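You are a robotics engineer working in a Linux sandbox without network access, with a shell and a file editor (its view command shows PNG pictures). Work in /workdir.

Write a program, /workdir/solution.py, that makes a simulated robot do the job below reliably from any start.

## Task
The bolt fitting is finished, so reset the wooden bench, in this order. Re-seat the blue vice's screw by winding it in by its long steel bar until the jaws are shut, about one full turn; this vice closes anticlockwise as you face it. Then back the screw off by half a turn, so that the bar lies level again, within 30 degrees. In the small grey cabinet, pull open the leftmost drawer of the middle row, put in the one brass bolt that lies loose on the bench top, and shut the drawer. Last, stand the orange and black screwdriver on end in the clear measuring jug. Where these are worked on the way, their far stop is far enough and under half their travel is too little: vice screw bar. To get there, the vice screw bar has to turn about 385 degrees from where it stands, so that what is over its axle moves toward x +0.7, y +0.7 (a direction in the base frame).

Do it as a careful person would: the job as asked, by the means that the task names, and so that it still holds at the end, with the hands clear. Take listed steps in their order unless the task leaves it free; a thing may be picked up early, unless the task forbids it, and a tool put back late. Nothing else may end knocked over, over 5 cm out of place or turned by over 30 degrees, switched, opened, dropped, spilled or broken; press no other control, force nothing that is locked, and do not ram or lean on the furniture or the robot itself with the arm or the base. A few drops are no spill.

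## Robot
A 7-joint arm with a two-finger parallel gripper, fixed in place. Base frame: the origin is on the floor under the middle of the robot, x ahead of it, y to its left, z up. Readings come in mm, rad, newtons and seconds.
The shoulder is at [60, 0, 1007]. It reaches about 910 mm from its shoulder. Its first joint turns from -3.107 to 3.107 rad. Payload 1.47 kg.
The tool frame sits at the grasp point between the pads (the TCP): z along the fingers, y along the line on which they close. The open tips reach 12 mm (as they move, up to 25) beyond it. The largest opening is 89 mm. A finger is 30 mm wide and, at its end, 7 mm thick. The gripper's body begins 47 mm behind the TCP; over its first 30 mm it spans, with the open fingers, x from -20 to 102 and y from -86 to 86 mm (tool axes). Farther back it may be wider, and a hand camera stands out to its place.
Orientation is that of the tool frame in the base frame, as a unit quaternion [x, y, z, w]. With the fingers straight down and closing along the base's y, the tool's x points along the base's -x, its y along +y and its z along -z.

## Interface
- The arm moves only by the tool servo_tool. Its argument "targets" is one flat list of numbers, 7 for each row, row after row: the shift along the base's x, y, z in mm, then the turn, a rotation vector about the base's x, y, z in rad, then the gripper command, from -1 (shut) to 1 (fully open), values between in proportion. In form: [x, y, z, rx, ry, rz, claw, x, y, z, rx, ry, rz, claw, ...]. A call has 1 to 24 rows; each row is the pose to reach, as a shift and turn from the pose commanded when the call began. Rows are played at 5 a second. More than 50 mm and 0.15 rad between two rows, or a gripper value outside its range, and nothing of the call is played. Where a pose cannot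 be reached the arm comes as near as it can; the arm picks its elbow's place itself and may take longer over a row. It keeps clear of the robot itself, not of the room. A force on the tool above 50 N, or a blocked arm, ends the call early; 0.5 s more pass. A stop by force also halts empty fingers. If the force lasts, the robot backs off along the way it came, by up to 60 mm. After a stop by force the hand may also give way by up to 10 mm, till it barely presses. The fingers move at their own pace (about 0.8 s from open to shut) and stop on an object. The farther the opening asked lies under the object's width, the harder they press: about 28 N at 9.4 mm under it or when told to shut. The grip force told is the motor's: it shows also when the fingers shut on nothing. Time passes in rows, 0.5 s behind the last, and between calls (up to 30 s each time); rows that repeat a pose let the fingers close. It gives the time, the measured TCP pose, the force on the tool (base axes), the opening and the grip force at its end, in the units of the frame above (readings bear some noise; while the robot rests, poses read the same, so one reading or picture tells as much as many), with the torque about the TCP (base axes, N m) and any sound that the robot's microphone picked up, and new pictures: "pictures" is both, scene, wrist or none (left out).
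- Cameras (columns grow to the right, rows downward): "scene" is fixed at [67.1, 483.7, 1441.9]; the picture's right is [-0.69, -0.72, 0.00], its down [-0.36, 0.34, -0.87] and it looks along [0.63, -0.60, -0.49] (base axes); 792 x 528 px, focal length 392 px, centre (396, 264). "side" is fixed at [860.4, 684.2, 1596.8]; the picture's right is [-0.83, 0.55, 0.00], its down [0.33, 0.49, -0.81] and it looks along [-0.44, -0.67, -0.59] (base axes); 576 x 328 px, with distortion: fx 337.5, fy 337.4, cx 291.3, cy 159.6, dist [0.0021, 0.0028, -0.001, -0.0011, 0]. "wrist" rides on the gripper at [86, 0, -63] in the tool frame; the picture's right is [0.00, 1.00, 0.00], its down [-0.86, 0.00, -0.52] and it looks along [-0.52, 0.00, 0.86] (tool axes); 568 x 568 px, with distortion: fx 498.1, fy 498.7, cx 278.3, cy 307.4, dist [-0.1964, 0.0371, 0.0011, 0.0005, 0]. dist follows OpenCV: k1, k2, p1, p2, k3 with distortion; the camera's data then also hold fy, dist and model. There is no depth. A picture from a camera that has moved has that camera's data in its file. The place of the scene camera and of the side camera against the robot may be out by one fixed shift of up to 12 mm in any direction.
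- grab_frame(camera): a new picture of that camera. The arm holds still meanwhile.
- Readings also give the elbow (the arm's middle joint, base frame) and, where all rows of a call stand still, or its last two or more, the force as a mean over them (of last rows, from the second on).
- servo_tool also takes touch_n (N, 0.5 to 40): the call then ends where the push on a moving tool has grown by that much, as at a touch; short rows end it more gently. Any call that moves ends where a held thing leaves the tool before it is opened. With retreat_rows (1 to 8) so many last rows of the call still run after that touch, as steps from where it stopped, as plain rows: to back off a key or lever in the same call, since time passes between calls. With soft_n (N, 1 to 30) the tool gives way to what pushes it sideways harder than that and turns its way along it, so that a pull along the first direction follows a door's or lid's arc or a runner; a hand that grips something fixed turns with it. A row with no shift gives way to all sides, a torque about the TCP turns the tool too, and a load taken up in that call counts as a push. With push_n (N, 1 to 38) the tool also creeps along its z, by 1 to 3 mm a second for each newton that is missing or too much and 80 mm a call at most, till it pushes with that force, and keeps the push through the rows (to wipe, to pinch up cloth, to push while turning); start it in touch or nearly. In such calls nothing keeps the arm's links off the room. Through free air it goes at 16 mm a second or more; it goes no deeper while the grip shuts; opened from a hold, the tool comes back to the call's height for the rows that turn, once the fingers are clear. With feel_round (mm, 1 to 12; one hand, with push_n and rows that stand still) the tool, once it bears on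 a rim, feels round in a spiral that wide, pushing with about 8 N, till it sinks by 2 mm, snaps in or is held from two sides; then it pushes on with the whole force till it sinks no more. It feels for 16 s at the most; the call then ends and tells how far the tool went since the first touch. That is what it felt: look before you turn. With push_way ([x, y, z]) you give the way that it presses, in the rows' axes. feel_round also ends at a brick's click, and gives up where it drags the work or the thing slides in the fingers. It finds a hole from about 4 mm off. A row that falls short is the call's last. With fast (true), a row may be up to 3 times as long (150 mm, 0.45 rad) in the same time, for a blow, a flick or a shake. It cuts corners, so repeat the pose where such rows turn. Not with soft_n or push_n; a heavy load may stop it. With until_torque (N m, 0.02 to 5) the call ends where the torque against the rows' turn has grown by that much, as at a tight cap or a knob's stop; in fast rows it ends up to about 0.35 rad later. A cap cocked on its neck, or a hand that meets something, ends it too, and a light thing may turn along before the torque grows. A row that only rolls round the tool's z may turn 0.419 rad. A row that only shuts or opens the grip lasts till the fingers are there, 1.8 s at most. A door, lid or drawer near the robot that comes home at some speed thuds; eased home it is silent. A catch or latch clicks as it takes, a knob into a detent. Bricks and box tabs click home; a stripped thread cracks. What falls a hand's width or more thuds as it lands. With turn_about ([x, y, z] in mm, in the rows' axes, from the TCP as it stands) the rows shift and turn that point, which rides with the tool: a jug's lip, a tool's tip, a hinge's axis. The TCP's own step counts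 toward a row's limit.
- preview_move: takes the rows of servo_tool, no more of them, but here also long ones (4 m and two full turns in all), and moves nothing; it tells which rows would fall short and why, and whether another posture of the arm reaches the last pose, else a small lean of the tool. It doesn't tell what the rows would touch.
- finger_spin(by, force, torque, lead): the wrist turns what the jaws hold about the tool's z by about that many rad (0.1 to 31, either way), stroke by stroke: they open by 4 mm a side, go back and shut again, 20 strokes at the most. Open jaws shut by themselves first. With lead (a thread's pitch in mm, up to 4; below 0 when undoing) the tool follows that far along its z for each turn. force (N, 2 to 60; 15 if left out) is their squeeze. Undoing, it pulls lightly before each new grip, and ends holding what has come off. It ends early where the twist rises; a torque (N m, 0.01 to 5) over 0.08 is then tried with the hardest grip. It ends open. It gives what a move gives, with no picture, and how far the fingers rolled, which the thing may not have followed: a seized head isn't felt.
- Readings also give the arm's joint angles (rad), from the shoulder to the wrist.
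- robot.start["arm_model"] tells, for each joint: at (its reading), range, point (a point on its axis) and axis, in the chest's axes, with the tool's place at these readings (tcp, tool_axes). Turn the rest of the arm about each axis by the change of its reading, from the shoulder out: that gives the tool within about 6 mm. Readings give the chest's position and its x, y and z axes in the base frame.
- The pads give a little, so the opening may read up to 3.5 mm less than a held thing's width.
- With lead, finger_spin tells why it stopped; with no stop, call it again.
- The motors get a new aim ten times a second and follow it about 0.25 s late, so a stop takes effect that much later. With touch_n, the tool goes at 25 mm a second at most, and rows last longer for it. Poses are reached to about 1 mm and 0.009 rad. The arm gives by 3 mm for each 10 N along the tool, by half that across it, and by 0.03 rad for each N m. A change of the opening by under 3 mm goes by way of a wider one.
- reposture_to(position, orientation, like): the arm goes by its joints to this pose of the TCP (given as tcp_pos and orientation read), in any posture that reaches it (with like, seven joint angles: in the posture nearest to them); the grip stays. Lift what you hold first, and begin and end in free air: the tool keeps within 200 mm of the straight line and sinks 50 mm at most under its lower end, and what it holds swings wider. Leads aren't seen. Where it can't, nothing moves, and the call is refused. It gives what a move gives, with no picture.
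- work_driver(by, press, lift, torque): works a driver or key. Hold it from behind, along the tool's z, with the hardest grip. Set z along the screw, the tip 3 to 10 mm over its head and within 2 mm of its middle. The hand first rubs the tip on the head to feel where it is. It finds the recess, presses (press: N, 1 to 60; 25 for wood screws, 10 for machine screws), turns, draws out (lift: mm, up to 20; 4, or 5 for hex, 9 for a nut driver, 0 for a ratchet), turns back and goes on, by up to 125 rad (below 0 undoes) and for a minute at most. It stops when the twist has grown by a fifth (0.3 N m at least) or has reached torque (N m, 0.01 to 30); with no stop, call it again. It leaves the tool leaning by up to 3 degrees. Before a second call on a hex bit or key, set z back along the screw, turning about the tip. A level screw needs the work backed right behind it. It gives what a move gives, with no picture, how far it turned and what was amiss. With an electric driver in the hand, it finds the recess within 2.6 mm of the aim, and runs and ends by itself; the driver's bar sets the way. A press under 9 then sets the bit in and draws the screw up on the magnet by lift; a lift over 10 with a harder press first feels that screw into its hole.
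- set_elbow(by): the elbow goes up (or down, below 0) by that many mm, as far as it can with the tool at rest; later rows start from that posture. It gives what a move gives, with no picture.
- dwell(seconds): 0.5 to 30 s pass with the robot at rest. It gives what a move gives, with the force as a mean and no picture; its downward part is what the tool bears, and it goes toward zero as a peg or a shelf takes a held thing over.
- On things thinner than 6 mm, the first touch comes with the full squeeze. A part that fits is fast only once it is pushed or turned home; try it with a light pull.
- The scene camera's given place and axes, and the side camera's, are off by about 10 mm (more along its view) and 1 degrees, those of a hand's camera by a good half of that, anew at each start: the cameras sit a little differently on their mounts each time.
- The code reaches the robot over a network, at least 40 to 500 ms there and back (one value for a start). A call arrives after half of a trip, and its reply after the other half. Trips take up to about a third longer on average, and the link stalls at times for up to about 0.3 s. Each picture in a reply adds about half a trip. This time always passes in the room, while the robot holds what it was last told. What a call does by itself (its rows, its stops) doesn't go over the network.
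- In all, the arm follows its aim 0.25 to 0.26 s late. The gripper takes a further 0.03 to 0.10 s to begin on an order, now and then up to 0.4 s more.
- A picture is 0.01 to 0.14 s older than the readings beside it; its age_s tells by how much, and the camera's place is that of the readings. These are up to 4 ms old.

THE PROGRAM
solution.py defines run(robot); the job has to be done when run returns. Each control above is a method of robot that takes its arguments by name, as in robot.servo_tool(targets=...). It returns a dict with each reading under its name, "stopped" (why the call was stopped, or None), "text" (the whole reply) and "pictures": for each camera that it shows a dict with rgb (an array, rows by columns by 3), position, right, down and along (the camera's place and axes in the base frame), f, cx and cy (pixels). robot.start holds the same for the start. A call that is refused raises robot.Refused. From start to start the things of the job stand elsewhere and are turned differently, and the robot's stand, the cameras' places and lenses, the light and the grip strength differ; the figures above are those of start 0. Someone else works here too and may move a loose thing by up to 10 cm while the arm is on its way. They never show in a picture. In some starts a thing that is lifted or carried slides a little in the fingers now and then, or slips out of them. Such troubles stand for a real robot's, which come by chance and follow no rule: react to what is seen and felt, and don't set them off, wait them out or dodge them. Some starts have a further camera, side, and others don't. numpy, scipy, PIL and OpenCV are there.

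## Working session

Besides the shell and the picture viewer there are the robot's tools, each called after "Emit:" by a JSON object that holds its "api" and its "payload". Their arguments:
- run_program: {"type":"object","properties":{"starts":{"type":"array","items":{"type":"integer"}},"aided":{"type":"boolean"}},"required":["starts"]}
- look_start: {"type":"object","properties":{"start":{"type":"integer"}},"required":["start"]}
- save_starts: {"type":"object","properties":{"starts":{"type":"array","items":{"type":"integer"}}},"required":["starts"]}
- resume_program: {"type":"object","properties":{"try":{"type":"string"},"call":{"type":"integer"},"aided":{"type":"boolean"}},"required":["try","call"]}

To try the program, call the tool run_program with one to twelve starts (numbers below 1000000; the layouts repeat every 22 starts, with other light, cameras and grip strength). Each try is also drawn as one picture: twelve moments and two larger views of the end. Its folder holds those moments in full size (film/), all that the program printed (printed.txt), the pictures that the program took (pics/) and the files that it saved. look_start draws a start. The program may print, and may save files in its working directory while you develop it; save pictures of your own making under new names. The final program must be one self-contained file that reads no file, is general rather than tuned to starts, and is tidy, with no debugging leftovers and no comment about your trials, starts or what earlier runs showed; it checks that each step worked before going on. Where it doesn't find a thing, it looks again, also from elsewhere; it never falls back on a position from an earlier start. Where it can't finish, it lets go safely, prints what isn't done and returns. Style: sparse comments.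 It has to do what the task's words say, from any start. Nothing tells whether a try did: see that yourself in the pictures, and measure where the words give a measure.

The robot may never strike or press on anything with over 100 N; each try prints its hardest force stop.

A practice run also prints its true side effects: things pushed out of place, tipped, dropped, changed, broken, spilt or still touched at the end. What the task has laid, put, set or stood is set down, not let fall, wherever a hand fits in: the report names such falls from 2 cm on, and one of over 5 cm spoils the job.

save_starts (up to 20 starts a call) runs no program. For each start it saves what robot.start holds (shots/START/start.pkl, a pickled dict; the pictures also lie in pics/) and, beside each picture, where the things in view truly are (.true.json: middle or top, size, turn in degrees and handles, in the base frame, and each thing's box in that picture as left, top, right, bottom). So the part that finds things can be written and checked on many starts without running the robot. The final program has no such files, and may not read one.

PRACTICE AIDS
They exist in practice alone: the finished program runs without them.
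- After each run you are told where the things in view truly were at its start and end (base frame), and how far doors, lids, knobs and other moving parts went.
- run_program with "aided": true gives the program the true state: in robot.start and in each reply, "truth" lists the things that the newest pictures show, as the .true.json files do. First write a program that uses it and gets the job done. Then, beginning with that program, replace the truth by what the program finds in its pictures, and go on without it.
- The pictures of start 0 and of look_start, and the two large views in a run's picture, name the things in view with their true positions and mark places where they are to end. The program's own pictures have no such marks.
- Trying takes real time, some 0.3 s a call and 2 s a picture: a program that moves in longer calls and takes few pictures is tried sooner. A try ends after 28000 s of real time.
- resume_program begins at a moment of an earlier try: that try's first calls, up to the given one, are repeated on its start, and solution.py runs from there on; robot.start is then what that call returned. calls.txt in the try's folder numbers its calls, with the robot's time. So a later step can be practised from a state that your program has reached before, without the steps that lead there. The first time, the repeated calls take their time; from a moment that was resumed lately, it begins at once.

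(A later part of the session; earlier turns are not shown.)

```bash
cd /workdir && wc -l src/*.py tools/dev.py && cat src/a_head.py src/b_motion.py
```

```text
   77 src/a_head.py
  388 src/b_motion.py
  200 src/c_camera.py
  292 src/d_things.py
  187 src/e_scene.py
  491 src/f_job.py
   37 tools/dev.py
 1672 total
"""Resets the wooden bench: vice screw, brass bolt into its drawer, screwdriver into the jug."""
from contextlib import suppress
from copy import copy
from itertools import combinations, islice, product

import cv2
import numpy as np
from scipy.optimize import least_squares, minimize
from scipy.sparse.csgraph import dijkstra
from scipy.spatial import cKDTree
from scipy.spatial.transform import Rotation

UP = np.array([0.0, 0.0, 1.0])
FINE_CIRCLE = np.array([(np.cos(a), np.sin(a), 0.0) for a in np.radians(np.arange(0, 360, 3))])
CIRCLE = FINE_CIRCLE[::5]


class Trouble(Exception):
    """A step can't be done or didn't work."""


class Blocked(Trouble):
    """The arm has no clear way there."""


class Slipped(Trouble):
    """What the fingers held has left them."""


def unit(v):
    v = np.asarray(v, float)
    return v / np.linalg.norm(v, axis=-1, keepdims=True)


def heading(angle):
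    return np.array([np.cos(angle), np.sin(angle), 0.0])


def bearing(v):
    return np.arctan2(v[1], v[0])


def wrap(angle, period=2 * np.pi):
    return (angle + period / 2) % period - period / 2


def turn(axis, degrees):
    return Rotation.from_rotvec(unit(axis) * np.radians(degrees)).as_matrix()


def axes_from(z, x):
    z = unit(z)
    x = unit(x - z * (x @ z))
    return np.column_stack([x, np.cross(z, x), z])


def between(start, end, step, swing):
    """Evenly spaced poses after start, up to and including end."""
    (p0, r0), (p1, r1) = start, end
    w = Rotation.from_matrix(r1 @ r0.T).as_rotvec()
    n = int(max(1, np.ceil(np.linalg.norm(p1 - p0) / step), np.ceil(np.linalg.norm(w) / swing)))
    return [(p0 + (p1 - p0) * k / n, Rotation.from_rotvec(w * k / n).as_matrix() @ r0) for k in range(1, n + 1)]


class Place:
    """An upright frame: x into the thing as one faces it, y to the left, z up."""

    def __init__(self, origin, yaw):
        self.origin, self.yaw = np.asarray(origin, float), float(yaw)
        self.x, self.y = heading(yaw), heading(yaw + np.pi / 2)
        self.axes = np.column_stack([self.x, self.y, UP])

    def at(self, *local):
        return self.origin + np.asarray(local[0] if len(local) == 1 else local, float) @ self.axes.T

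    def local(self, points):
        return (points - self.origin) @ self.axes


# ---------------------------------------------------------------- room model

class Box:
    def __init__(self, place, low, high):
        self.place = place
        self.middle, self.half = (np.add(low, high)) / 2, np.subtract(high, low) / 2

    def distance(self, points):
        d = np.abs(self.place.local(points) - self.middle) - self.half
        return np.linalg.norm(np.maximum(d, 0), axis=-1) + np.minimum(d.max(axis=-1), 0)


class Cloud:
    def __init__(self, points, radius):
        self.tree, self.radius = cKDTree(points), radius

    def distance(self, points):
        return np.minimum(self.tree.query(points, distance_upper_bound=170)[0], 170) - self.radius


class Cone:
    """An upright tapered vessel, solid or as its wall alone."""

    def __init__(self, foot, low_radius, high_radius, height, hollow=False):
        self.foot, self.hollow = foot, hollow
        self.start, self.side = np.array([low_radius, 0.0]), np.array([high_radius - low_radius, height])

    def distance(self, points):
        d = points - self.foot
        flat = np.stack([np.hypot(d[..., 0], d[..., 1]), d[..., 2]], -1) - self.start
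        share = np.clip(flat @ self.side / (self.side @ self.side), 0, 1)
        off = flat - share[..., None] * self.side
        wall = np.linalg.norm(off, axis=-1)
        if self.hollow:
            return wall
        return np.where(off[..., 0] < 0, np.maximum(flat[..., 1] - self.side[1], -wall), wall)


class Beyond:
    """All that is farther from an upright axis than reach and lower than height."""

    def __init__(self, axis, reach, height):
        self.axis, self.reach, self.height = axis, reach, height

    def distance(self, points):
        return np.maximum(self.reach - np.linalg.norm((points - self.axis)[..., :2], axis=-1), points[..., 2] - self.height)


class Room:
    """Named obstacles. Fingers and held things may come down to the bench, the rest stays over its clutter."""

    def __init__(self):
        self.things = {}
        self.bench = None

    def clearance(self, centres, radii, low_ok, without=(), extra=(), clutter=30.0):
        gap = np.full(centres.shape[:-1], 200.0)
        for thing in [t for name, t in self.things.items() if name not in without] + list(extra):
            gap = np.minimum(gap, thing.distance(centres) - radii)
        if self.bench is not None:
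            lowered = centres - UP * np.where(low_ok, -12.0, clutter)[:, None]
            gap = np.minimum(gap, self.bench.distance(lowered) - radii)
        return gap.min(axis=-1)


# ---------------------------------------------------------------- the robot's shape and kinematics

MAX_OPENING = 89.0
MAST = np.array([-100.0, 170.0])
CAMERA_AT = np.array([86.0, 0.0, -63.0])
CAMERA_AXES = axes_from([-0.5167, 0.0, 0.8562], np.array([0.0, 1.0, 0.0]))


def tip_reach(opening):
    """How far the fingertips reach beyond the TCP."""
    return np.sqrt(55.0 ** 2 - (opening / 2 - 8.2) ** 2) - 30.0


def fingers(opening):
    """Each finger as spheres in the tool frame: x, y, z, radius."""
    h, tip = opening / 2, tip_reach(opening)
    rows = [(0, 24 + 0.9 * h, -39 - 0.3 * h, 12), (0, h + 8, tip - 50, 12)]
    for x in (-10, 10):
        rows += [(x, h + 4, tip - 5, 5), (x * 0.8, h + 7, tip - 18, 7), (x * 0.8, h + 7, tip - 34, 7)]
    return [np.array(rows) * [1, side, 1, 1] for side in (-1, 1)]


def hand_spheres(opening, load=()):
    """The hand and its load as spheres; a fifth number tells whether the sphere may come down to the bench."""
    rows = [(0, 0, -170, 45, 0), (0, 0, -210, 45, 0), (0, 0, -247, 55, 0), (0, 0, -77, 30, 0),
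            (92, 0, -73, 21, 0), (65, 0, -100, 9, 0), (-38, 0, -95, 18, 0), (-38, 0, -120, 18, 0)]
    for s in (-1, 1):
        rows += [(0, s * 24, -77, 30, 0), (0, s * 18, -110, 36, 0), (0, s * 16, -140, 37, 0),
                 (0, s * (41 + 0.39 * opening), -48 - 0.225 * opening, 12, 0)]
    return np.array(rows + [(*row, 1) for part in (*fingers(opening), load) for row in part], float)


def hand_clearance(room, pos, rot, hand, **options):
    centres = pos[..., None, :] + np.einsum("...ij,kj->...ki", rot, hand[:, :3])
    return room.clearance(centres, hand[:, 3], hand[:, 4] > 0, **options)


class Kinematics:
    """Forward and inverse kinematics for many postures at once."""

    def __init__(self, start):
        model = start["arm_model"]
        origin, axes = np.array(start["chest position"], float), np.array(start["chest axes"], float).T
        self.zero, self.limits = np.array(model["at"]), np.array(model["range"])
        self.points = np.array(model["point"]) @ axes.T + origin
        self.axes = unit(np.array(model["axis"]) @ axes.T)
        self.tcp, self.tool = axes @ model["tcp"] + origin, axes @ np.array(model["tool_axes"]).T
        self.skew = np.cross(self.axes[:, None, :], np.eye(3)).transpose(0, 2, 1)
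        self.shoulder = self.points[1]
        self.low, self.high = self.limits[:, 0] + 0.1, self.limits[:, 1] - 0.1
        self.low[3], self.high[3] = 0.42, 2.95

    def forward(self, q):
        rot, shift = np.tile(np.eye(3), (len(q), 1, 1)), np.zeros((len(q), 3))
        points, axes = np.empty((len(q), 7, 3)), np.empty((len(q), 7, 3))
        for i, (k, d) in enumerate(zip(self.skew, (q - self.zero).T[..., None, None])):
            points[:, i], axes[:, i] = rot @ self.points[i] + shift, rot @ self.axes[i]
            rot = rot @ (np.eye(3) + np.sin(d) * k + (1 - np.cos(d)) * (k @ k))
            shift = points[:, i] - rot @ self.points[i]
        return rot @ self.tcp + shift, rot @ self.tool, points, axes

    def solve(self, pos, rot, q, steps, swivel=None):
        """Damped least squares; with swivel, the spare freedom goes to that third joint angle and off the limits."""
        for step in range(steps + 1):
            p, r, points, axes = self.forward(q)
            error = np.hstack([(pos - p) / 300, Rotation.from_matrix(rot @ r.transpose(0, 2, 1)).as_rotvec()])
            if step == steps:
                return q, 300 * np.linalg.norm(error, axis=1)
            jac = np.concatenate([np.cross(axes, p[:, None] - points) / 300, axes], axis=2)
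            inverse = jac @ np.linalg.inv(jac.transpose(0, 2, 1) @ jac + 1e-3 * np.eye(6))
            wish = np.zeros_like(q)
            if swivel is not None and step < steps - 6:
                wish = 0.8 * (np.maximum(self.low + 0.5 - q, 0) - np.maximum(q - self.high + 0.5, 0))
                wish[:, 2] += 0.3 * (swivel - q[:, 2])
            change = wish + np.einsum("nij,nj->ni", inverse, error - np.einsum("nij,ni->nj", jac, wish))
            change *= np.minimum(1, 0.5 / (np.abs(change).max(axis=1, keepdims=True) + 1e-9))
            q = np.clip(q + change, self.low, self.high)

    def strain(self, q):
        near = np.maximum(self.low + 0.4 - q, 0) + np.maximum(q - self.high + 0.4, 0)
        leaning_back = np.maximum(-0.5 - q[:, 1], 0)
        return 12 * (near ** 2).sum(axis=1) + 0.25 * q[:, 2] ** 2 + 0.08 * q[:, 4] ** 2 + 3 * leaning_back ** 2

    def clearance(self, q, room, hand, **options):
        """Least gap of hand and arm to the room, and to the robot's own column, upper arm and mast."""
        pos, rot, p, a = self.forward(q)
        links = [(p[:, 4] + s * a[:, 5], 55) for s in (-40, 40)] + [(p[:, 4] - s * a[:, 4], 58) for s in (90, 180, 270)]
        links += [(p[:, 3] + s * a[:, 3], 62) for s in (-45, 45)] + [(p[:, 2], 65)]
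        centres = np.concatenate([pos[:, None] + np.einsum("nij,kj->nki", rot, hand[:, :3]),
                                  np.stack([c for c, _ in links], 1)], 1)
        radii = np.r_[hand[:, 3], [r for _, r in links]]
        gap = room.clearance(centres, radii, np.r_[hand[:, 4] > 0, np.zeros(len(links), bool)], **options)
        mast = np.linalg.norm(centres[..., :2] - MAST, axis=-1) - 30 - np.clip(centres[..., 2] - 1380, 0, 100)
        gap = np.minimum(gap, (mast - radii).min(axis=1))
        outer = len(hand) + 2
        for end in (p[:, 2], np.broadcast_to(self.shoulder - UP * 300, pos.shape)):
            d, span = centres[:, :outer] - self.shoulder, (end - self.shoulder)[:, None]
            share = np.clip((d * span).sum(-1) / (span * span).sum(-1), 0, 1)
            off = np.linalg.norm(d - share[..., None] * span, axis=-1)
            gap = np.minimum(gap, (off - 85 - radii[:outer]).min(axis=1))
        return gap


# ---------------------------------------------------------------- moving

class Option:
    """One way to do something: a run of tool poses, how much it is disliked, and notes for its user."""

    def __init__(self, poses, cost, hand, **notes):
        self.poses, self.cost, self.hand = poses, cost, hand
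        self.__dict__.update(notes)


class Arm:
    POSTURES = [(swivel, q5, q6, q7) for q7 in (-1.8, 1.8) for swivel, q5, q6 in (
        (0, 0, 1.3), (0, 0, -0.6), (0, 1.5, 1.2), (0, -1.5, 1.2), (0.8, 0, 1.0), (-0.8, 0, 1.0))]

    def __init__(self, robot, room):
        self.robot, self.room = robot, room
        self.kin = Kinematics(robot.start)
        self.random = np.random.default_rng(0)
        self.opening = min(float(robot.start["width"]), MAX_OPENING)
        self.load, self.held = (), None
        self.take(robot.start)

    def take(self, reply, aim=None):
        self.reply, self.stopped = reply, reply["stopped"]
        self.pos, self.rot = np.array(reply["tcp_pos"], float), Rotation.from_quat(reply["orientation"]).as_matrix()
        self.q, self.width = np.array(reply["joint angles"], float), float(reply["width"])
        self.force = np.array(reply["ft_force"], float)
        self.arrived = aim is not None and not self.stopped and np.linalg.norm(aim[0] - self.pos) < 5 \
            and Rotation.from_matrix(aim[1] @ self.rot.T).magnitude() < 0.05
        self.aim = aim if self.arrived else (self.pos, self.rot)
        if self.held:
            width = float(self.robot.dwell(seconds=0.8)["width"]) if self.stopped else self.width
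            if width < 0.5 * self.held:
                self.load, self.held, self.width = (), None, width
                raise Slipped("what the fingers held has slipped out")

    @property
    def hand(self):
        return hand_spheres(max(self.width, 0.0), self.load)

    @property
    def tip(self):
        return self.pos + self.rot[:, 2] * tip_reach(self.width)

    def follow(self, poses, **options):
        """Plays the poses as rows; tells whether the last one was reached."""
        claw = float(np.clip(2 * self.opening / MAX_OPENING - 1, -1, 1))
        for first in range(0, len(poses), 24):
            part, (p0, r0) = poses[first:first + 24], self.aim
            rows = [[*(p - p0), *Rotation.from_matrix(r @ r0.T).as_rotvec(), claw] for p, r in part]
            self.take(self.robot.servo_tool(targets=[float(v) for row in rows for v in row], **options), part[-1])
            if self.stopped:
                break
        return self.arrived

    def line(self, pos, rot=None, step=35.0, swing=0.12, **options):
        end = (np.asarray(pos, float), self.aim[1] if rot is None else rot)
        return self.follow(between(self.aim, end, step, swing), **options)

    def shift(self, by, **options):
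        return self.line(self.aim[0] + by, **options)

    def grip(self, opening):
        self.opening, self.held = opening, None
        self.follow([self.aim])

    def seize(self, least, most, opening=0.0):
        """Shuts the fingers; tells whether they hold something of such a width."""
        self.grip(opening)
        self.held = self.width if least < self.width < most else None
        return self.held is not None

    def carry(self, centres, radii):
        self.load = np.column_stack([(centres - self.pos) @ self.rot, radii])

    def choose(self, options, margin=6.0, seeds=POSTURES, batch=24, most=144, **room_options):
        """The cheapest options that the arm can follow without touching anything, with a posture for each."""
        kept = []
        for option in options:
            path = option.poses[:1]
            for pose in option.poses[1:]:
                path += between(path[-1], pose, 45.0, 0.3)
            option.path = np.array([p for p, _ in path]), np.array([r for _, r in path])
            option.gap = hand_clearance(self.room, *option.path, option.hand, **room_options).min()
            if option.gap >= margin:
                option.total = option.cost + 0.06 * max(0.0, 25 - option.gap)
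                kept.append(option)
        kept = sorted(kept, key=lambda o: o.total)[:most]
        found = []
        for first in range(0, len(kept), batch):
            if found and kept[first].total + 0.4 > found[0].total:
                break
            found = sorted(found + self.postures(kept[first:first + batch], seeds, room_options), key=lambda o: o.total)
        return found

    def postures(self, options, seeds, room_options):
        kin, count = self.kin, max(len(o.path[0]) for o in options)
        owner = np.repeat(np.arange(len(options)), len(seeds) + 1)
        index = [np.minimum(np.arange(count), len(o.path[0]) - 1) for o in options]
        pos, rot = (np.array([o.path[part][i] for o, i in zip(options, index)])[owner] for part in (0, 1))
        q = []
        for option in options:
            facing = bearing(option.path[0][0] - 150 * option.path[1][0][:, 2] - kin.shoulder)
            q += [self.q] + [(facing - s, 0.2, s, 1.5, q5, q6, q7) for s, q5, q6, q7 in seeds]
        q = np.clip(np.array(q, float), kin.low, kin.high)
        q, miss = kin.solve(pos[:, 0], rot[:, 0], q, 36, swivel=q[:, 2].copy())
        first, strain, alive = q.copy(), kin.strain(q), miss < 2
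        trail = [first]
        for k in range(1, count):
            if alive.any():
                q[alive], miss[alive] = kin.solve(pos[alive, k], rot[alive, k], q[alive], 4)
            alive &= (miss < 2) & (np.abs(q - trail[-1]).max(axis=1) < 0.9)
            strain = np.maximum(strain, kin.strain(q))
            trail.append(q.copy())
        trail, found = np.array(trail), []
        cost = strain + 0.07 * np.abs(first - self.q).sum(axis=1)
        for n, option in enumerate(options):
            for i in sorted(np.flatnonzero(alive & (owner == n)), key=cost.__getitem__):
                gap = kin.clearance(trail[:len(option.path[0]), i], self.room, option.hand, **room_options).min()
                if gap >= min(option.gap, 15) - 3:
                    option.q, option.total = first[i], option.total + cost[i]
                    found.append(option)
                    break
        return found

    def routes(self, goal):
        """Clear runs of postures to goal, from ever larger random roadmaps; a load keeps over the bench if it can."""
        kin, room, hand, ends = self.kin, self.room, self.hand, np.array([self.q, goal])
        tight = kin.clearance(ends, room, hand) - 3

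        def spare(q):
            flat = q.reshape(-1, 7)
            needed = np.minimum(22, (tight + 50 * np.linalg.norm(flat[:, None] - ends, axis=-1)).min(axis=1))
            gap = kin.clearance(flat, room, hand) - needed
            if len(self.load) and count < 300:
                place = room.bench.place.local(kin.forward(np.vstack([ends, flat]))[0])
                gap = np.minimum(gap, place[2:, 0] - min(40, place[:2, 0].min() - 15))
                gap = np.minimum(gap, place[:2, 2].max() + 110 - place[2:, 2])
            return gap.reshape(q.shape[:-1])

        for count, spread in ((0, 0.0), (90, 0.4), (200, 0.6), (320, 0.8)):
            blend = np.clip(self.random.uniform(-0.2, 1.2, (count, 1)), 0, 1)
            scatter = spread * self.random.uniform(0.3, 1, (count, 1)) * self.random.normal(size=(count, 7))
            nodes = np.vstack([ends, np.clip(self.q + blend * (goal - self.q) + scatter, kin.low, kin.high)])
            gaps = np.maximum(spare(nodes), np.r_[1, 1, np.full(count, -1)])
            nodes, toll = nodes[gaps > 0], 0.2 + 0.015 * np.maximum(30 - gaps[gaps > 0], 0)
            cost = np.linalg.norm(nodes[:, None] - nodes, axis=-1) + toll + toll[:, None]
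            for end in (0, 1):
                blocked = (spare(np.linspace(nodes[end], nodes, 8)[1:]) < 0).any(axis=0)
                cost[end, blocked] = cost[blocked, end] = np.inf
            for _ in range(80):
                onward, path = dijkstra(cost, indices=1, return_predecessors=True)[1], [0]
                if onward[0] < 0:
                    break
                while path[-1] != 1:
                    path.append(onward[path[-1]])
                bad = [(a, b) for a, b in zip(path, path[1:]) if spare(joint_line(nodes[a], nodes[b])).min() < 0]
                if not bad:
                    yield nodes[path]
                for a, b in bad or [path[:2]]:
                    cost[a, b] = cost[b, a] = np.inf

    def hops(self, route):
        """Splits a route into moves along which the tool stays near a straight line."""
        for start, end in zip(route, route[1:]):
            path, here = joint_line(start, end), 0
            tcp = self.kin.forward(path)[0]
            while here < len(path) - 1:
                for there in range(len(path) - 1, here, -1):
                    part = tcp[here:there + 1]
                    bulge = np.linalg.norm(part - np.linspace(part[0], part[-1], len(part)), axis=1).max()
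                    if bulge < 80 and part[:, 2].min() > min(part[0, 2], part[-1, 2]) - 25:
                        break
                here = there
                yield path[there]

    def travel(self, option):
        """Goes through free air to the option's first pose, in its posture."""
        for _ in range(3):
            before = self.reply
            for route in islice(self.routes(option.q), 3):
                stops = np.array(list(self.hops(route)))
                poses = list(zip(*self.kin.forward(stops)[:2]))[:-1] + [option.poses[0]]
                with suppress(self.robot.Refused):
                    for q, (pos, rot) in zip(stops, poses):
                        self.take(self.robot.reposture_to(
                            position=[float(v) for v in pos], like=[float(v) for v in q],
                            orientation=[float(v) for v in Rotation.from_matrix(rot).as_quat()]), (pos, rot))
                        if self.stopped:
                            raise Trouble("the arm was stopped on its way: " + self.stopped)
                    return True
                note("refused")
                if self.reply is not before:
                    break
            else:
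                break
        return False

    def reach(self, options, what, margin=6.0, **room_options):
        """Goes to the start of the best of these options and returns it."""
        for option in self.choose(options, margin, **room_options)[:4]:
            if self.travel(option):
                return option
        raise Blocked("no clear way to " + what)


def joint_line(start, end):
    sweep = np.abs(end - start) @ [700, 700, 500, 550, 250, 300, 150]
    return np.linspace(start, end, int(sweep / 60) + 3)


def camera_pose(eye, target, roll=0.0):
    """The tool pose that aims the hand camera; roll 0 has the camera on the side away from the robot."""
    along = unit(target - eye)
    outward = unit(target * [1, 1, 0])
    down = turn(along, roll) @ unit(np.cross(along, np.cross(-UP - outward, along)))
    rot = np.column_stack([np.cross(down, along), down, along]) @ CAMERA_AXES.T
    return eye - rot @ CAMERA_AT, rot
```

```bash
cd /workdir && cat src/e_scene.py tools/dev.py tools/build.sh
```

```text
# ---------------------------------------------------------------- looking

class Scene:
    """What is known of the bench and its things, and the looking that keeps it up to date."""
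    FINDERS = {"bolt": find_bolt, "screwdriver": find_driver, "jug": find_jug}

    def __init__(self, arm):
        self.arm, self.room, self.mount = arm, arm.room, Mount()
        self.axis = arm.kin.shoulder * [1, 1, 0]
        self.screens, self.loose = {}, {}
        self.vice = self.cabinet = self.bench = self.overview = self.low = self.high = None

    def snap(self):
        arm = self.arm
        picture = arm.robot.grab_frame(camera="wrist")["pictures"]["wrist"]
        parts = fingers(max(arm.width, 0.0)) + ([arm.load] if len(arm.load) else [])
        return [View(picture, self.mount, arm.pos, arm.rot, parts)]

    def look_from(self, stances):
        """A view from the best stance that the arm can take, if any; each is eye, target, roll and cost."""
        options = [Option([camera_pose(eye, target, roll)], cost, self.arm.hand) for eye, target, roll, cost in stances]
        try:
            self.arm.reach(options, "a place to look from", margin=20)
        except Blocked:
            return []
        return self.snap()

    def look_at(self, target, yaw, pitch, distance):
        opaque = [self.room.things[name] for name in ("cabinet", "drawer", "lamp") if name in self.room.things]
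        stances = []
        for aside, steeper, farther in product((0, 20, -20, 45, -45), (0, -12, 10, -28), (1, 1.3)):
            down = np.radians(min(pitch + steeper, 88))
            eye = target + distance * farther * (UP * np.sin(down) - heading(yaw + np.radians(aside)) * np.cos(down))
            sight = np.linspace(eye, target + unit(eye - target) * 70, 10)
            cost = abs(aside) / 30 + abs(steeper) / 15 + 2 * (farther - 1)
            cost += 3 * any(thing.distance(sight).min() < 10 for thing in opaque)
            stances += [(eye, target, roll, cost + abs(roll) / 60) for roll in (0, 40, -40)]
        return self.look_from(stances)

    def sweep(self, azimuths, outward=150):
        views, height = [], UP * (self.arm.kin.shoulder[2] + 460)
        for way in map(heading, np.radians(azimuths)):
            eyes = [(self.axis + way * r + height, abs(r - 450) / 100) for r in (450, 490, 400)]
            views += self.look_from([(eye, eye + way * outward - UP * 300, 0, cost) for eye, cost in eyes])
        return views

    def take_wood(self, views, points):
        colours = np.concatenate([view.sample(np.float32(view.rgb), points).reshape(-1, 3) for view in views])
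        self.mount.wood = np.log(np.nanmedian(colours, axis=0) + 6)
        for view in views:
            view.made = {keypoints: view.feature(keypoints)}

    def survey(self):
        arm, shoulder = self.arm, self.arm.kin.shoulder
        unknown = dict(near=Beyond(shoulder, 300, min(shoulder[2] + 170, arm.pos[2] - 50)),
                       far=Beyond(shoulder, 620, shoulder[2] + 340))
        side, views = 1 if arm.pos[1] > 0 else -1, []
        for azimuths, outward in ((range(87, -88, -29), 130), (range(-105, 106, 30), 200), (range(96, -97, -32), 60)):
            self.room.bench, self.room.things = None, dict(unknown)
            views += self.sweep(side * np.array(azimuths), outward)
            with suppress(Trouble):
                self.first_sight(views)
                views += self.ring()
                self.measure(views)
                break
        else:
            raise Trouble("the bench with the vice and the cabinet can't be made out")
        for name in unknown:
            del self.room.things[name]
        self.note("jug", self.screened(views), self.low, self.high)
        views += self.look_at(self.cabinet.at(-230, 30, 0), self.bench.yaw, 82, 480)
        views += self.look_at(self.cabinet.at(0, DRAWER_Y, 100), self.cabinet.yaw, 30, 380)
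        views += self.look_at(self.vice.at(40, 0, 60), self.vice.yaw, 55, 350)
        self.measure(views)
        self.overview = self.screened(views)
        for name in self.FINDERS:
            self.note(name, self.overview, self.low, self.high)

    def first_sight(self, views):
        """The vice by its colour; then the cabinet, which stands behind the bench's edge with wood before it."""
        def on_bench(spot):
            before = spot * [1, 1, 0] + UP * top + grid(range(-330, -130, 20), range(-150, 151, 30), [0]) @ vice.axes.T
            return vice.local(spot)[0] > BENCH_EDGE + 80 and seen_mean(views, on_wood, before).mean() > 0.2

        points = Matches(views).bench_points(15, 15)
        self.take_wood(views, points[:, None] + CIRCLE * 25)
        top, middle = np.median(points[:, 2]), np.median(points, axis=0)
        vice = VICE.find(views, top, bearing(middle - self.axis) + np.radians(range(-100, 101, 25)),
                         lambda spot: np.linalg.norm(spot - self.arm.kin.shoulder) < 1000)
        cabinet = vice and CABINET.find(views, top, vice.yaw + np.radians([-25, 0, 25]), on_bench)
        if cabinet is None:
            raise Trouble("the vice or the cabinet isn't seen")
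        self.vice, self.cabinet = vice, cabinet

    def ring(self):
        """Views of the middle of the work from round about, with the camera rolled, so as to calibrate it."""
        middle = (self.vice.at(VICE.middle) + self.cabinet.at(0, DRAWER_Y, 170)) / 2
        facing, height, views = bearing(middle - self.axis), self.arm.kin.shoulder[2] + 460, []
        for aside, roll, rise in ((45, 60, 10), (0, 0, 60), (0, -80, -30), (-45, -60, 10)):
            views += self.look_from([(self.axis + heading(facing + np.radians(aside * k)) * 400 + UP * (height + rise),
                                      middle, roll * m, 2 - k - m) for k in (1, 0.7, 0.4) for m in (1, 0.7)])
        return views

    def measure(self, views):
        """Calibrates the camera on these views, then places the fixed things and what the arm must keep off."""
        top = Matches(views).calibrate()
        self.take_wood(views, Place([*self.cabinet.origin[:2], top], self.cabinet.yaw).at(
            grid(np.arange(-350, -10, 10), np.arange(-80, 420, 10), [0])))
        for step in (15, 3):
            (self.vice, self.cabinet), shares = zip(*(shape.fit(views, Place([*place.origin[:2], top], place.yaw), step)
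                                                      for shape, place in ((VICE, self.vice), (CABINET, self.cabinet))))
        note("shares", *np.round(shares, 2).astype(str), top)
        if min(shares) < 0.5:
            raise Trouble("the vice or the cabinet doesn't show where it seemed to be")
        self.furnish()
        shade = find_lamp(views, self.bench, (140, self.low[1], 250), (*self.high, 500))
        if shade is not None:
            self.room.things["lamp"] = Cloud(np.vstack([shade + self.bench.x * d for d in range(0, 300, 15)]), 6)

    def furnish(self):
        vice, cabinet, things = self.vice, self.cabinet, self.room.things
        self.bench = bench = Place(vice.at(BENCH_EDGE, 0, 0), vice.yaw)
        self.screens = {"cabinet": cabinet.at(corners(*CABINET_SIZE))}
        self.screens.update({k: vice.at(points) for k, (points, _) in enumerate(VICE.layers[0][1])})
        extent = bench.local(np.vstack(list(self.screens.values())))
        back, right, left = extent[:, 0].max() + 50, extent[:, 1].min() - 60, extent[:, 1].max() + 40
        self.low, self.high = np.array([0.0, right]), np.array([back, left])
        self.room.bench = Box(bench, (0, -3000, -900), (3000, 3000, 0))
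        things.update(cabinet=Box(cabinet, (-16, -198, 0), CABINET_SIZE[1]),
                      vice=Box(vice, (30, -84, 0), (184, 84, 128)), slide=Box(vice, (4, -37, 30), (40, 37, 100)),
                      bar=Box(vice, (-22, -90, SCREW_HEIGHT - 90), (-3, 90, SCREW_HEIGHT + 90)),
                      hub=Box(vice, (-33, -15, SCREW_HEIGHT - 15), (4, 15, SCREW_HEIGHT + 15)),
                      wall=Box(bench, (back, -3000, -900), (3000, 3000, 2000)),
                      right=Box(bench, (-20, -3000, -900), (3000, right, 340)),
                      left=Box(bench, (-3000, left + 200, -900), (3000, 3000, 120)))

    def screened(self, views):
        return [view.without(self.screens.values()) for view in views]

    def note(self, name, views, low, high):
        """Looks for a loose thing in these views, within this part of the bench, and remembers where it is."""
        low, high = np.maximum(low, self.low), np.minimum(high, self.high)
        place = self.FINDERS[name](views, Area(self.bench, low, high)) if views and (high > low + 20).all() else None
        if place is not None:
            self.remember(name, place, handle_ways(views, place) if name == "jug" else ())
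        return place

    def remember(self, name, place, ways=()):
        self.loose[name] = place
        if name == "jug":
            self.room.things.update(jug=Cone(place.origin, JUG_FOOT + 1, JUG_RIM + 1, JUG_HEIGHT),
                                    spout=Cloud(np.vstack([way.at(JUG_SPOUT) for way in ways]), 13),
                                    handle=Cloud(np.vstack([way.at(JUG_HANDLE) for way in ways]), 13))
        elif name == "screwdriver":
            self.room.things[name] = Cloud(place.at(DRIVER_SPINE[:, :3]), 15)

    def recheck(self, name, views, reach=130):
        if name not in self.loose:
            return None
        middle, reach = self.bench.local(self.loose[name].origin)[:2], reach + (110 if name == "screwdriver" else 50)
        return self.note(name, self.screened(views), middle - reach, middle + reach)

    def locate(self, name):
        """Where a loose thing is now: looks where it was last seen, then over the whole bench."""
        for wide in (False, True, True):
            if wide or name not in self.loose:
                self.search(name)
            if name not in self.loose:
                continue
            for aside, pitch, distance in ((0, 72, 380), (35, 58, 450)):
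                target = self.loose[name].origin + UP * (60 if name == "jug" else 0)
                views = self.look_at(target, bearing(target - self.axis) + np.radians(aside), pitch, distance)
                if self.recheck(name, views):
                    return self.loose[name], views
            del self.loose[name]
        raise Trouble("the %s can't be found" % name)

    def search(self, name):
        views, lean = [], self.arm.random.uniform(-0.5, 0.5)
        spots = [self.bench.at(*(self.low + (self.high - self.low) * share), 0)
                 for share in ((0.45, 0.5), (0.5, 0.75), (0.2, 0.7), (0.2, 0.45), (0.25, 0.2), (0.5, 0.3))]
        for k, spot in enumerate(spots):
            views += self.screened(self.look_at(spot, bearing(spot - self.axis) + lean, (60, 75)[k % 2], 520))
            if k >= 2 and self.note(name, views, self.low, self.high):
                return


import pickle, time
_LOG, _T0, _JOB = [], time.time(), []
np.set_printoptions(precision=1, suppress=True, linewidth=200)
def note(*a):
    j = _JOB[0]
    f = lambda x: '%.1f' % x if isinstance(x, (float, np.floating)) else str(x)[:60]
    with open('notes.txt', 'a') as o: o.write('%d/%d ' % (j.arm.reply['clock'], time.time() - _T0) + ' '.join(map(f, a)) + '\n')
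_init = Job.__init__
def _i(self, robot):
    _init(self, robot); _JOB.append(self)
Job.__init__ = _i
_vinit = View.__init__
def _v(self, picture, mount, pos, rot, parts):
    p = dict(picture); p['rgb'] = cv2.imencode('.jpg', np.ascontiguousarray(picture['rgb']), [1, 97, cv2.IMWRITE_JPEG_SAMPLING_FACTOR, cv2.IMWRITE_JPEG_SAMPLING_FACTOR_444])[1]
    _LOG.append((p, pos, rot, parts)); note('pic', len(_LOG) - 1); _vinit(self, picture, mount, pos, rot, parts)
View.__init__ = _v
_reach = Arm.reach
def _r(self, options, what, *a, **k):
    try: o = _reach(self, options, what, *a, **k)
    except Trouble as e:
        note('reach', what, e); raise
    note('reach', what, 'cost', float(o.cost), float(o.total), 'gap', float(o.gap), o.q); return o
Arm.reach = _r
_note = Scene.note
def _n(self, name, *a):
    p = _note(self, name, *a)
    note('find', name, None if p is None else p.origin, None if p is None else np.degrees(p.yaw), getattr(self.FINDERS[name], 'debug', '')); return p
Scene.note = _n
_run = run
def run(robot):
    try: _run(robot)
    finally:
        s = _JOB[0].scene; P = lambda p: None if p is None else (p.origin, p.yaw)
        pickle.dump(dict(log=_LOG, mount=s.mount.__dict__, vice=P(s.vice), cabinet=P(s.cabinet), loose={k: P(v) for k, v in s.loose.items()}), open('rec.pkl', 'wb'))
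        note('end', P(s.vice), P(s.cabinet))
cd /workdir; cat src/*.py tools/dev.py > solution.py; python -m py_compile solution.py
```

```bash
cd /workdir && sed -n 1,260p src/f_job.py
```

```text
# ---------------------------------------------------------------- the vice

class ViceWork:
    """The shut fingers push the bar round like a peg. Angles run anticlockwise from the right, as one faces the vice."""
    RADIUS, DEPTH, WIND = 56.0, 17.0, 385.0

    def __init__(self, arm, scene):
        self.arm, self.scene, self.vice = arm, scene, scene.vice

    def peg(self, rot, angle, wound, out=0.0):
        a = np.radians(angle)
        crossing = self.vice.at(BAR_X + SCREW_PITCH * wound / 360, -self.RADIUS * np.cos(a),
                                SCREW_HEIGHT + self.RADIUS * np.sin(a))
        return crossing + rot[:, 2] * (self.DEPTH - tip_reach(0) - out), rot

    def options(self, angle):
        vice, hand = self.vice, hand_spheres(0)
        for yaw, pitch, roll in product((0, 10, -10, 17, -17, 24, -24, 30, -30), (0, 12), (0, 90, -90)):
            rot = turn(UP, yaw) @ turn(vice.y, pitch) @ turn(vice.x, roll) @ axes_from(vice.x, UP)
            poses = [self.peg(rot, angle, 0, 70)] + [self.peg(rot, angle + a, 0) for a in range(0, 361, 45)]
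            yield Option(poses, abs(yaw) / 25 + pitch / 30 + abs(roll) / 200, hand[hand[:, 2] < -15], half=7 if roll else 15)

    def enter(self, angle, wound):
        """Puts the peg in beside the bar; gives the tool's axes and the peg's lag behind a level bar."""
        self.arm.grip(0.0)
        option = self.arm.reach(self.options(angle), "the vice's bar", margin=2)
        rot = option.poses[0][1]
        if not self.arm.line(*self.peg(rot, angle, wound), touch_n=6):
            self.arm.line(*option.poses[0])
            raise Trouble("the fingers met something on the way in beside the bar")
        return rot, np.degrees(np.arcsin((option.half + 4.5) / self.RADIUS))

    def circle(self, rot, start, end, wound, force):
        """Moves the peg round and gives the angle that it got to; wound gives the screw's turn for a peg angle."""
        arm, angles = self.arm, np.linspace(start, end, int(abs(end - start) // 10) + 2)[1:]
        for part in np.array_split(angles, len(angles) // 16 + 1):
            arm.follow([self.peg(rot, a, wound(a)) for a in part], touch_n=force)
            if arm.stopped:
                _, y, z = self.vice.local(arm.pos + rot[:, 2] * (tip_reach(0) - self.DEPTH))
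                return part.mean() + wrap(np.degrees(np.arctan2(z - SCREW_HEIGHT, -y)) - part.mean(), 360)
        return end

    def leave(self, rot, angle, away, wound):
        angle = self.circle(rot, angle, angle + away, lambda a: wound, 15)
        self.arm.line(*self.peg(rot, angle, wound, 70))

    def read_bar(self):
        views = []
        for aside, pitch in ((0, 22), (-20, 40), (20, 10)):
            views += self.scene.look_at(self.vice.at(BAR_X, 0, SCREW_HEIGHT), self.vice.yaw + np.radians(aside), pitch, 300)
            angle, clearness = bar_angle(views, self.vice) if views else (0, 0)
            note("bar", angle, clearness)
            if clearness > 2.5:
                return angle
        raise Trouble("the vice's bar can't be made out")

    def wind_in(self):
        first = 180 - self.read_bar()
        self.rot, self.lag = self.enter(first - 65, 0)

        def wound(angle):
            return np.clip(angle + self.lag - first, 0, self.WIND)

        expected, self.angle = first + self.WIND - self.lag, first - 65
        for force in (14, 24):
            self.angle = self.circle(self.rot, self.angle, expected + 50, wound, force)
            note("stop", self.angle, expected, self.arm.force)
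            if self.angle > expected - 15:
                break
        if not self.arm.stopped or abs(self.angle - expected) > 35:
            self.leave(self.rot, self.angle, -20, wound(self.angle))
            raise Trouble("the jaws didn't come to a stop after about one turn")

    def back_off(self):
        end, left = self.angle + 2 * self.lag - 362, self.WIND - 180
        angle = self.circle(self.rot, self.angle, end, lambda a: left + np.clip(a - end, 0, 180), 30)
        self.leave(self.rot, angle, 25, left)
        if abs(angle - end) > 45:
            raise Trouble("the screw doesn't turn back")
        for _ in range(3):
            tilt = self.read_bar()
            if abs(tilt) < 14:
                return
            rot, lag = self.enter(90 - tilt, left)
            angle = self.circle(rot, 90 - tilt, 90 + np.sign(tilt) * (90 - lag), lambda a: left, 20)
            self.leave(rot, angle, -25 * np.sign(tilt), left)
        raise Trouble("the bar doesn't lie level")


# ---------------------------------------------------------------- the drawer

class DrawerWork:
    OPENING, PULL = 72.0, 120.0

    def __init__(self, arm, scene):
        self.arm, self.scene, self.cabinet = arm, scene, scene.cabinet
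        self.out, self.home = 0.0, None

    def options(self, pulling):
        cabinet = self.cabinet
        for tilt, camera in ((15, 1), (8, 1), (22, 1), (15, -1), (28, -1), (40, -1)):
            rot, t = turn(cabinet.y, tilt) @ axes_from(cabinet.x, UP * camera), np.radians(tilt)
            face = cabinet.at(-15 * np.sin(t), DRAWER_Y, TAB_HEIGHT - 8 * np.tan(t)) - rot[:, 2] * tip_reach(self.OPENING)
            outs = (self.out + 45, 20) + ((self.PULL + 45,) if pulling else ())
            yield Option([(face - cabinet.x * out, rot) for out in outs], abs(tilt - 15) / 20 + (camera < 0),
                         hand_spheres(self.OPENING), face=face)

    def press_home(self, pulling):
        """Presses on the drawer's front, a finger on each side of the tab; gives how far short of shut it stopped."""
        arm = self.arm
        arm.grip(self.OPENING)
        option = arm.reach(self.options(pulling), "the drawer", margin=2, without=("drawer",))
        arm.line(option.face + self.cabinet.x * 10, step=12, touch_n=7)
        note("face", (option.face - arm.pos) @ self.cabinet.x, arm.force, arm.stopped)
        return (option.face - arm.pos) @ self.cabinet.x if arm.stopped else -np.inf

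    def note_out(self, out):
        self.out = max(out, 0.0)
        low, high = (-self.out - 16, DRAWER_Y - 46, DRAWER_FLOOR - 4), (0, DRAWER_Y + 46, DRAWER_TOP)
        self.arm.room.things["drawer"] = Box(self.cabinet, low, high)
        self.scene.screens["drawer"] = self.cabinet.at(corners(low, high))

    def open(self):
        arm, outward = self.arm, -self.cabinet.x
        for _ in range(4):
            self.home = self.press_home(pulling=True)
            self.note_out(0.0)
            if abs(self.home) < 9:
                arm.shift(outward * (tip_reach(TAB_WIDTH) - tip_reach(self.OPENING) + 3))
                start = arm.pos
                with suppress(Slipped):
                    if arm.seize(TAB_WIDTH - 6, TAB_WIDTH + 4):
                        note("tab", arm.width, arm.force)
                        arm.shift(outward * self.PULL, step=12, touch_n=25)
                self.note_out((arm.pos - start) @ outward)
                note("pulled", self.out, arm.width, arm.force)
            done = arm.held and self.out > self.PULL - 12
            arm.grip(self.OPENING)
            arm.shift(outward * 40)
            if done:
                return
        raise Trouble("the drawer doesn't come open")

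    def shut(self):
        for _ in range(3):
            short = self.press_home(pulling=False) - self.home
            self.arm.shift(-self.cabinet.x * 50)
            self.note_out(short)
            if abs(short) < 3:
                return
        raise Trouble("the drawer doesn't go home")


# ---------------------------------------------------------------- loose things

class Fetching:
    """Picks up one loose thing. Where the hand has no room for a proper grip, it first slides the thing clear."""
    name = shape = spine = opening = None

    def __init__(self, arm, scene):
        self.arm, self.scene = arm, scene
        self.grip = self.taken_from = None

    def tool_at(self, place):
        return place.at(self.grip[0]), place.axes @ self.grip[1]

    def approach(self, place):
        """Goes over the thing; tells whether for a proper grip or only for a hold."""
        self.arm.grip(self.opening)
        with suppress(Blocked):
            return self.arm.reach(self.grips(place), "the " + self.name, margin=7, without=(self.name,)), True
        return self.arm.reach(self.holds(place), "the " + self.name, margin=3, without=(self.name,), clutter=12), False

    def pick(self):
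        """Finds the thing afresh, looks once more from just above it, shuts the fingers on it and lifts it."""
        arm, scene = self.arm, self.scene
        for _ in range(8):
            place, views = scene.locate(self.name)
            scene.recheck("jug", views)
            option, proper = self.approach(place)
            arm.grip(option.opening)
            seen, share = self.shape.fit(scene.screened(scene.snap()), place, 2, 0.05)
            turned = seen.yaw - place.yaw
            note("seen", seen.origin - place.origin, np.degrees(turned), round(share, 2))
            if share < 0.15 or np.linalg.norm(seen.origin - place.origin) > 8 or abs(turned) > 0.15:
                continue
            swing = turn(UP, np.degrees(turned))
            above, down = ((seen.origin + swing @ (p - place.origin), swing @ r) for p, r in option.poses)
            arm.line(*above)
            if self.descend(option, *down) and arm.seize(*option.widths, option.widths[0] if option.widths[0] > 40 else 0):
                note("held", arm.width, arm.force)
                self.grip, self.taken_from = (seen.local(arm.pos), seen.axes.T @ arm.rot), seen
                arm.room.things.pop(self.name, None)
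                if proper:
                    arm.carry(seen.at(self.spine[:, :3]), self.spine[:, 3])
                    arm.shift(UP * 8)
                    arm.line((above[0] + down[0]) / 2)
                    return
                self.slide_clear(seen)
            note("not lifted", arm.width, arm.force)
            self.let_go(option.opening)
        raise Trouble("the %s can't be gripped" % self.name)

    def let_go(self, opening):
        arm = self.arm
        arm.load = ()
        arm.grip(opening)
        arm.shift(-arm.rot[:, 2] * 80)

    def slides(self, place):
        arm, scene = self.arm, self.scene
        for lead, way, far, yaw in product((0, 70), CIRCLE[::2], (60, 110, 170), (0, 45, -45)):
            first = Place(place.at(lead, 0, 0), place.yaw)
            end = Place(first.origin + way * far, place.yaw + np.radians(yaw))
            under = np.array([p.at(self.spine[:, :3] * [1, 1, 0]) for p in (first, end)])
            grip = next(self.grips(end))
            room = hand_clearance(arm.room, *grip.poses[1], grip.hand[grip.hand[:, 4] == 0])
            if scene.bench.local(under[1])[:, 0].min() > 40 and room > 12:
                swept = np.linspace(*under, 6)[2:, :, None] + CIRCLE[::4] * 20
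                cost = (lead + far + abs(yaw)) / 100 + max(40 - room, 0) / 15
                cost += 8 * (1 - seen_mean(scene.overview, on_wood, swept, otherwise=0.7).mean())
                yield Option([self.tool_at(p) for p in (place, first, end)], cost, arm.hand, place=end)

    def slide_clear(self, place):
        arm, centres = self.arm, place.at(self.spine[:, :3])
        free = np.min([thing.distance(centres) for thing in arm.room.things.values()], axis=0)
        arm.carry(centres, np.minimum(self.spine[:, 3], free - 4))
        for option in arm.choose(self.slides(place), margin=0.5, seeds=(), clutter=12)[:1]:
            note("slide", option.cost, option.gap, option.place.origin - place.origin)
            for pos, rot in option.poses:
                if not arm.line(pos + UP, rot, step=12, swing=0.06, touch_n=6):
                    break
            self.scene.remember(self.name, Place(option.place.origin + arm.pos - option.poses[-1][0], option.place.yaw))
            return
        raise Trouble("the %s is hemmed in" % self.name)

    def put_back(self):
        arm = self.arm
        pos, rot = self.tool_at(self.taken_from)
        if np.linalg.norm(arm.pos - pos) > 5:
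            poses = [(pos - rot[:, 2] * 60, rot), (pos + UP * 8, rot)]
            arm.reach([Option(poses, 0, hand_spheres(arm.width))], "where the %s lay" % self.name, margin=0)
            if arm.line(*poses[1], touch_n=4):
                arm.line(pos - UP * 3, step=3, touch_n=3)
        self.let_go(arm.width + 15)

    def lost(self):
        """After a slip, the thing is first looked for under the hand."""
        note("slipped", self.arm.pos)
        spot = np.clip(self.scene.bench.local(self.arm.tip)[:2], self.scene.low + 50, self.scene.high - 50)
        self.scene.loose[self.name] = Place(self.scene.bench.at(*spot, 0), 0)


class BoltWork(Fetching):
    name, shape, opening = "bolt", BOLT, 30.0
    spine = np.array([(x, 0, 4, 6) for x in (-20, 0, 20)], float)

    def __init__(self, arm, scene, drawer):
```

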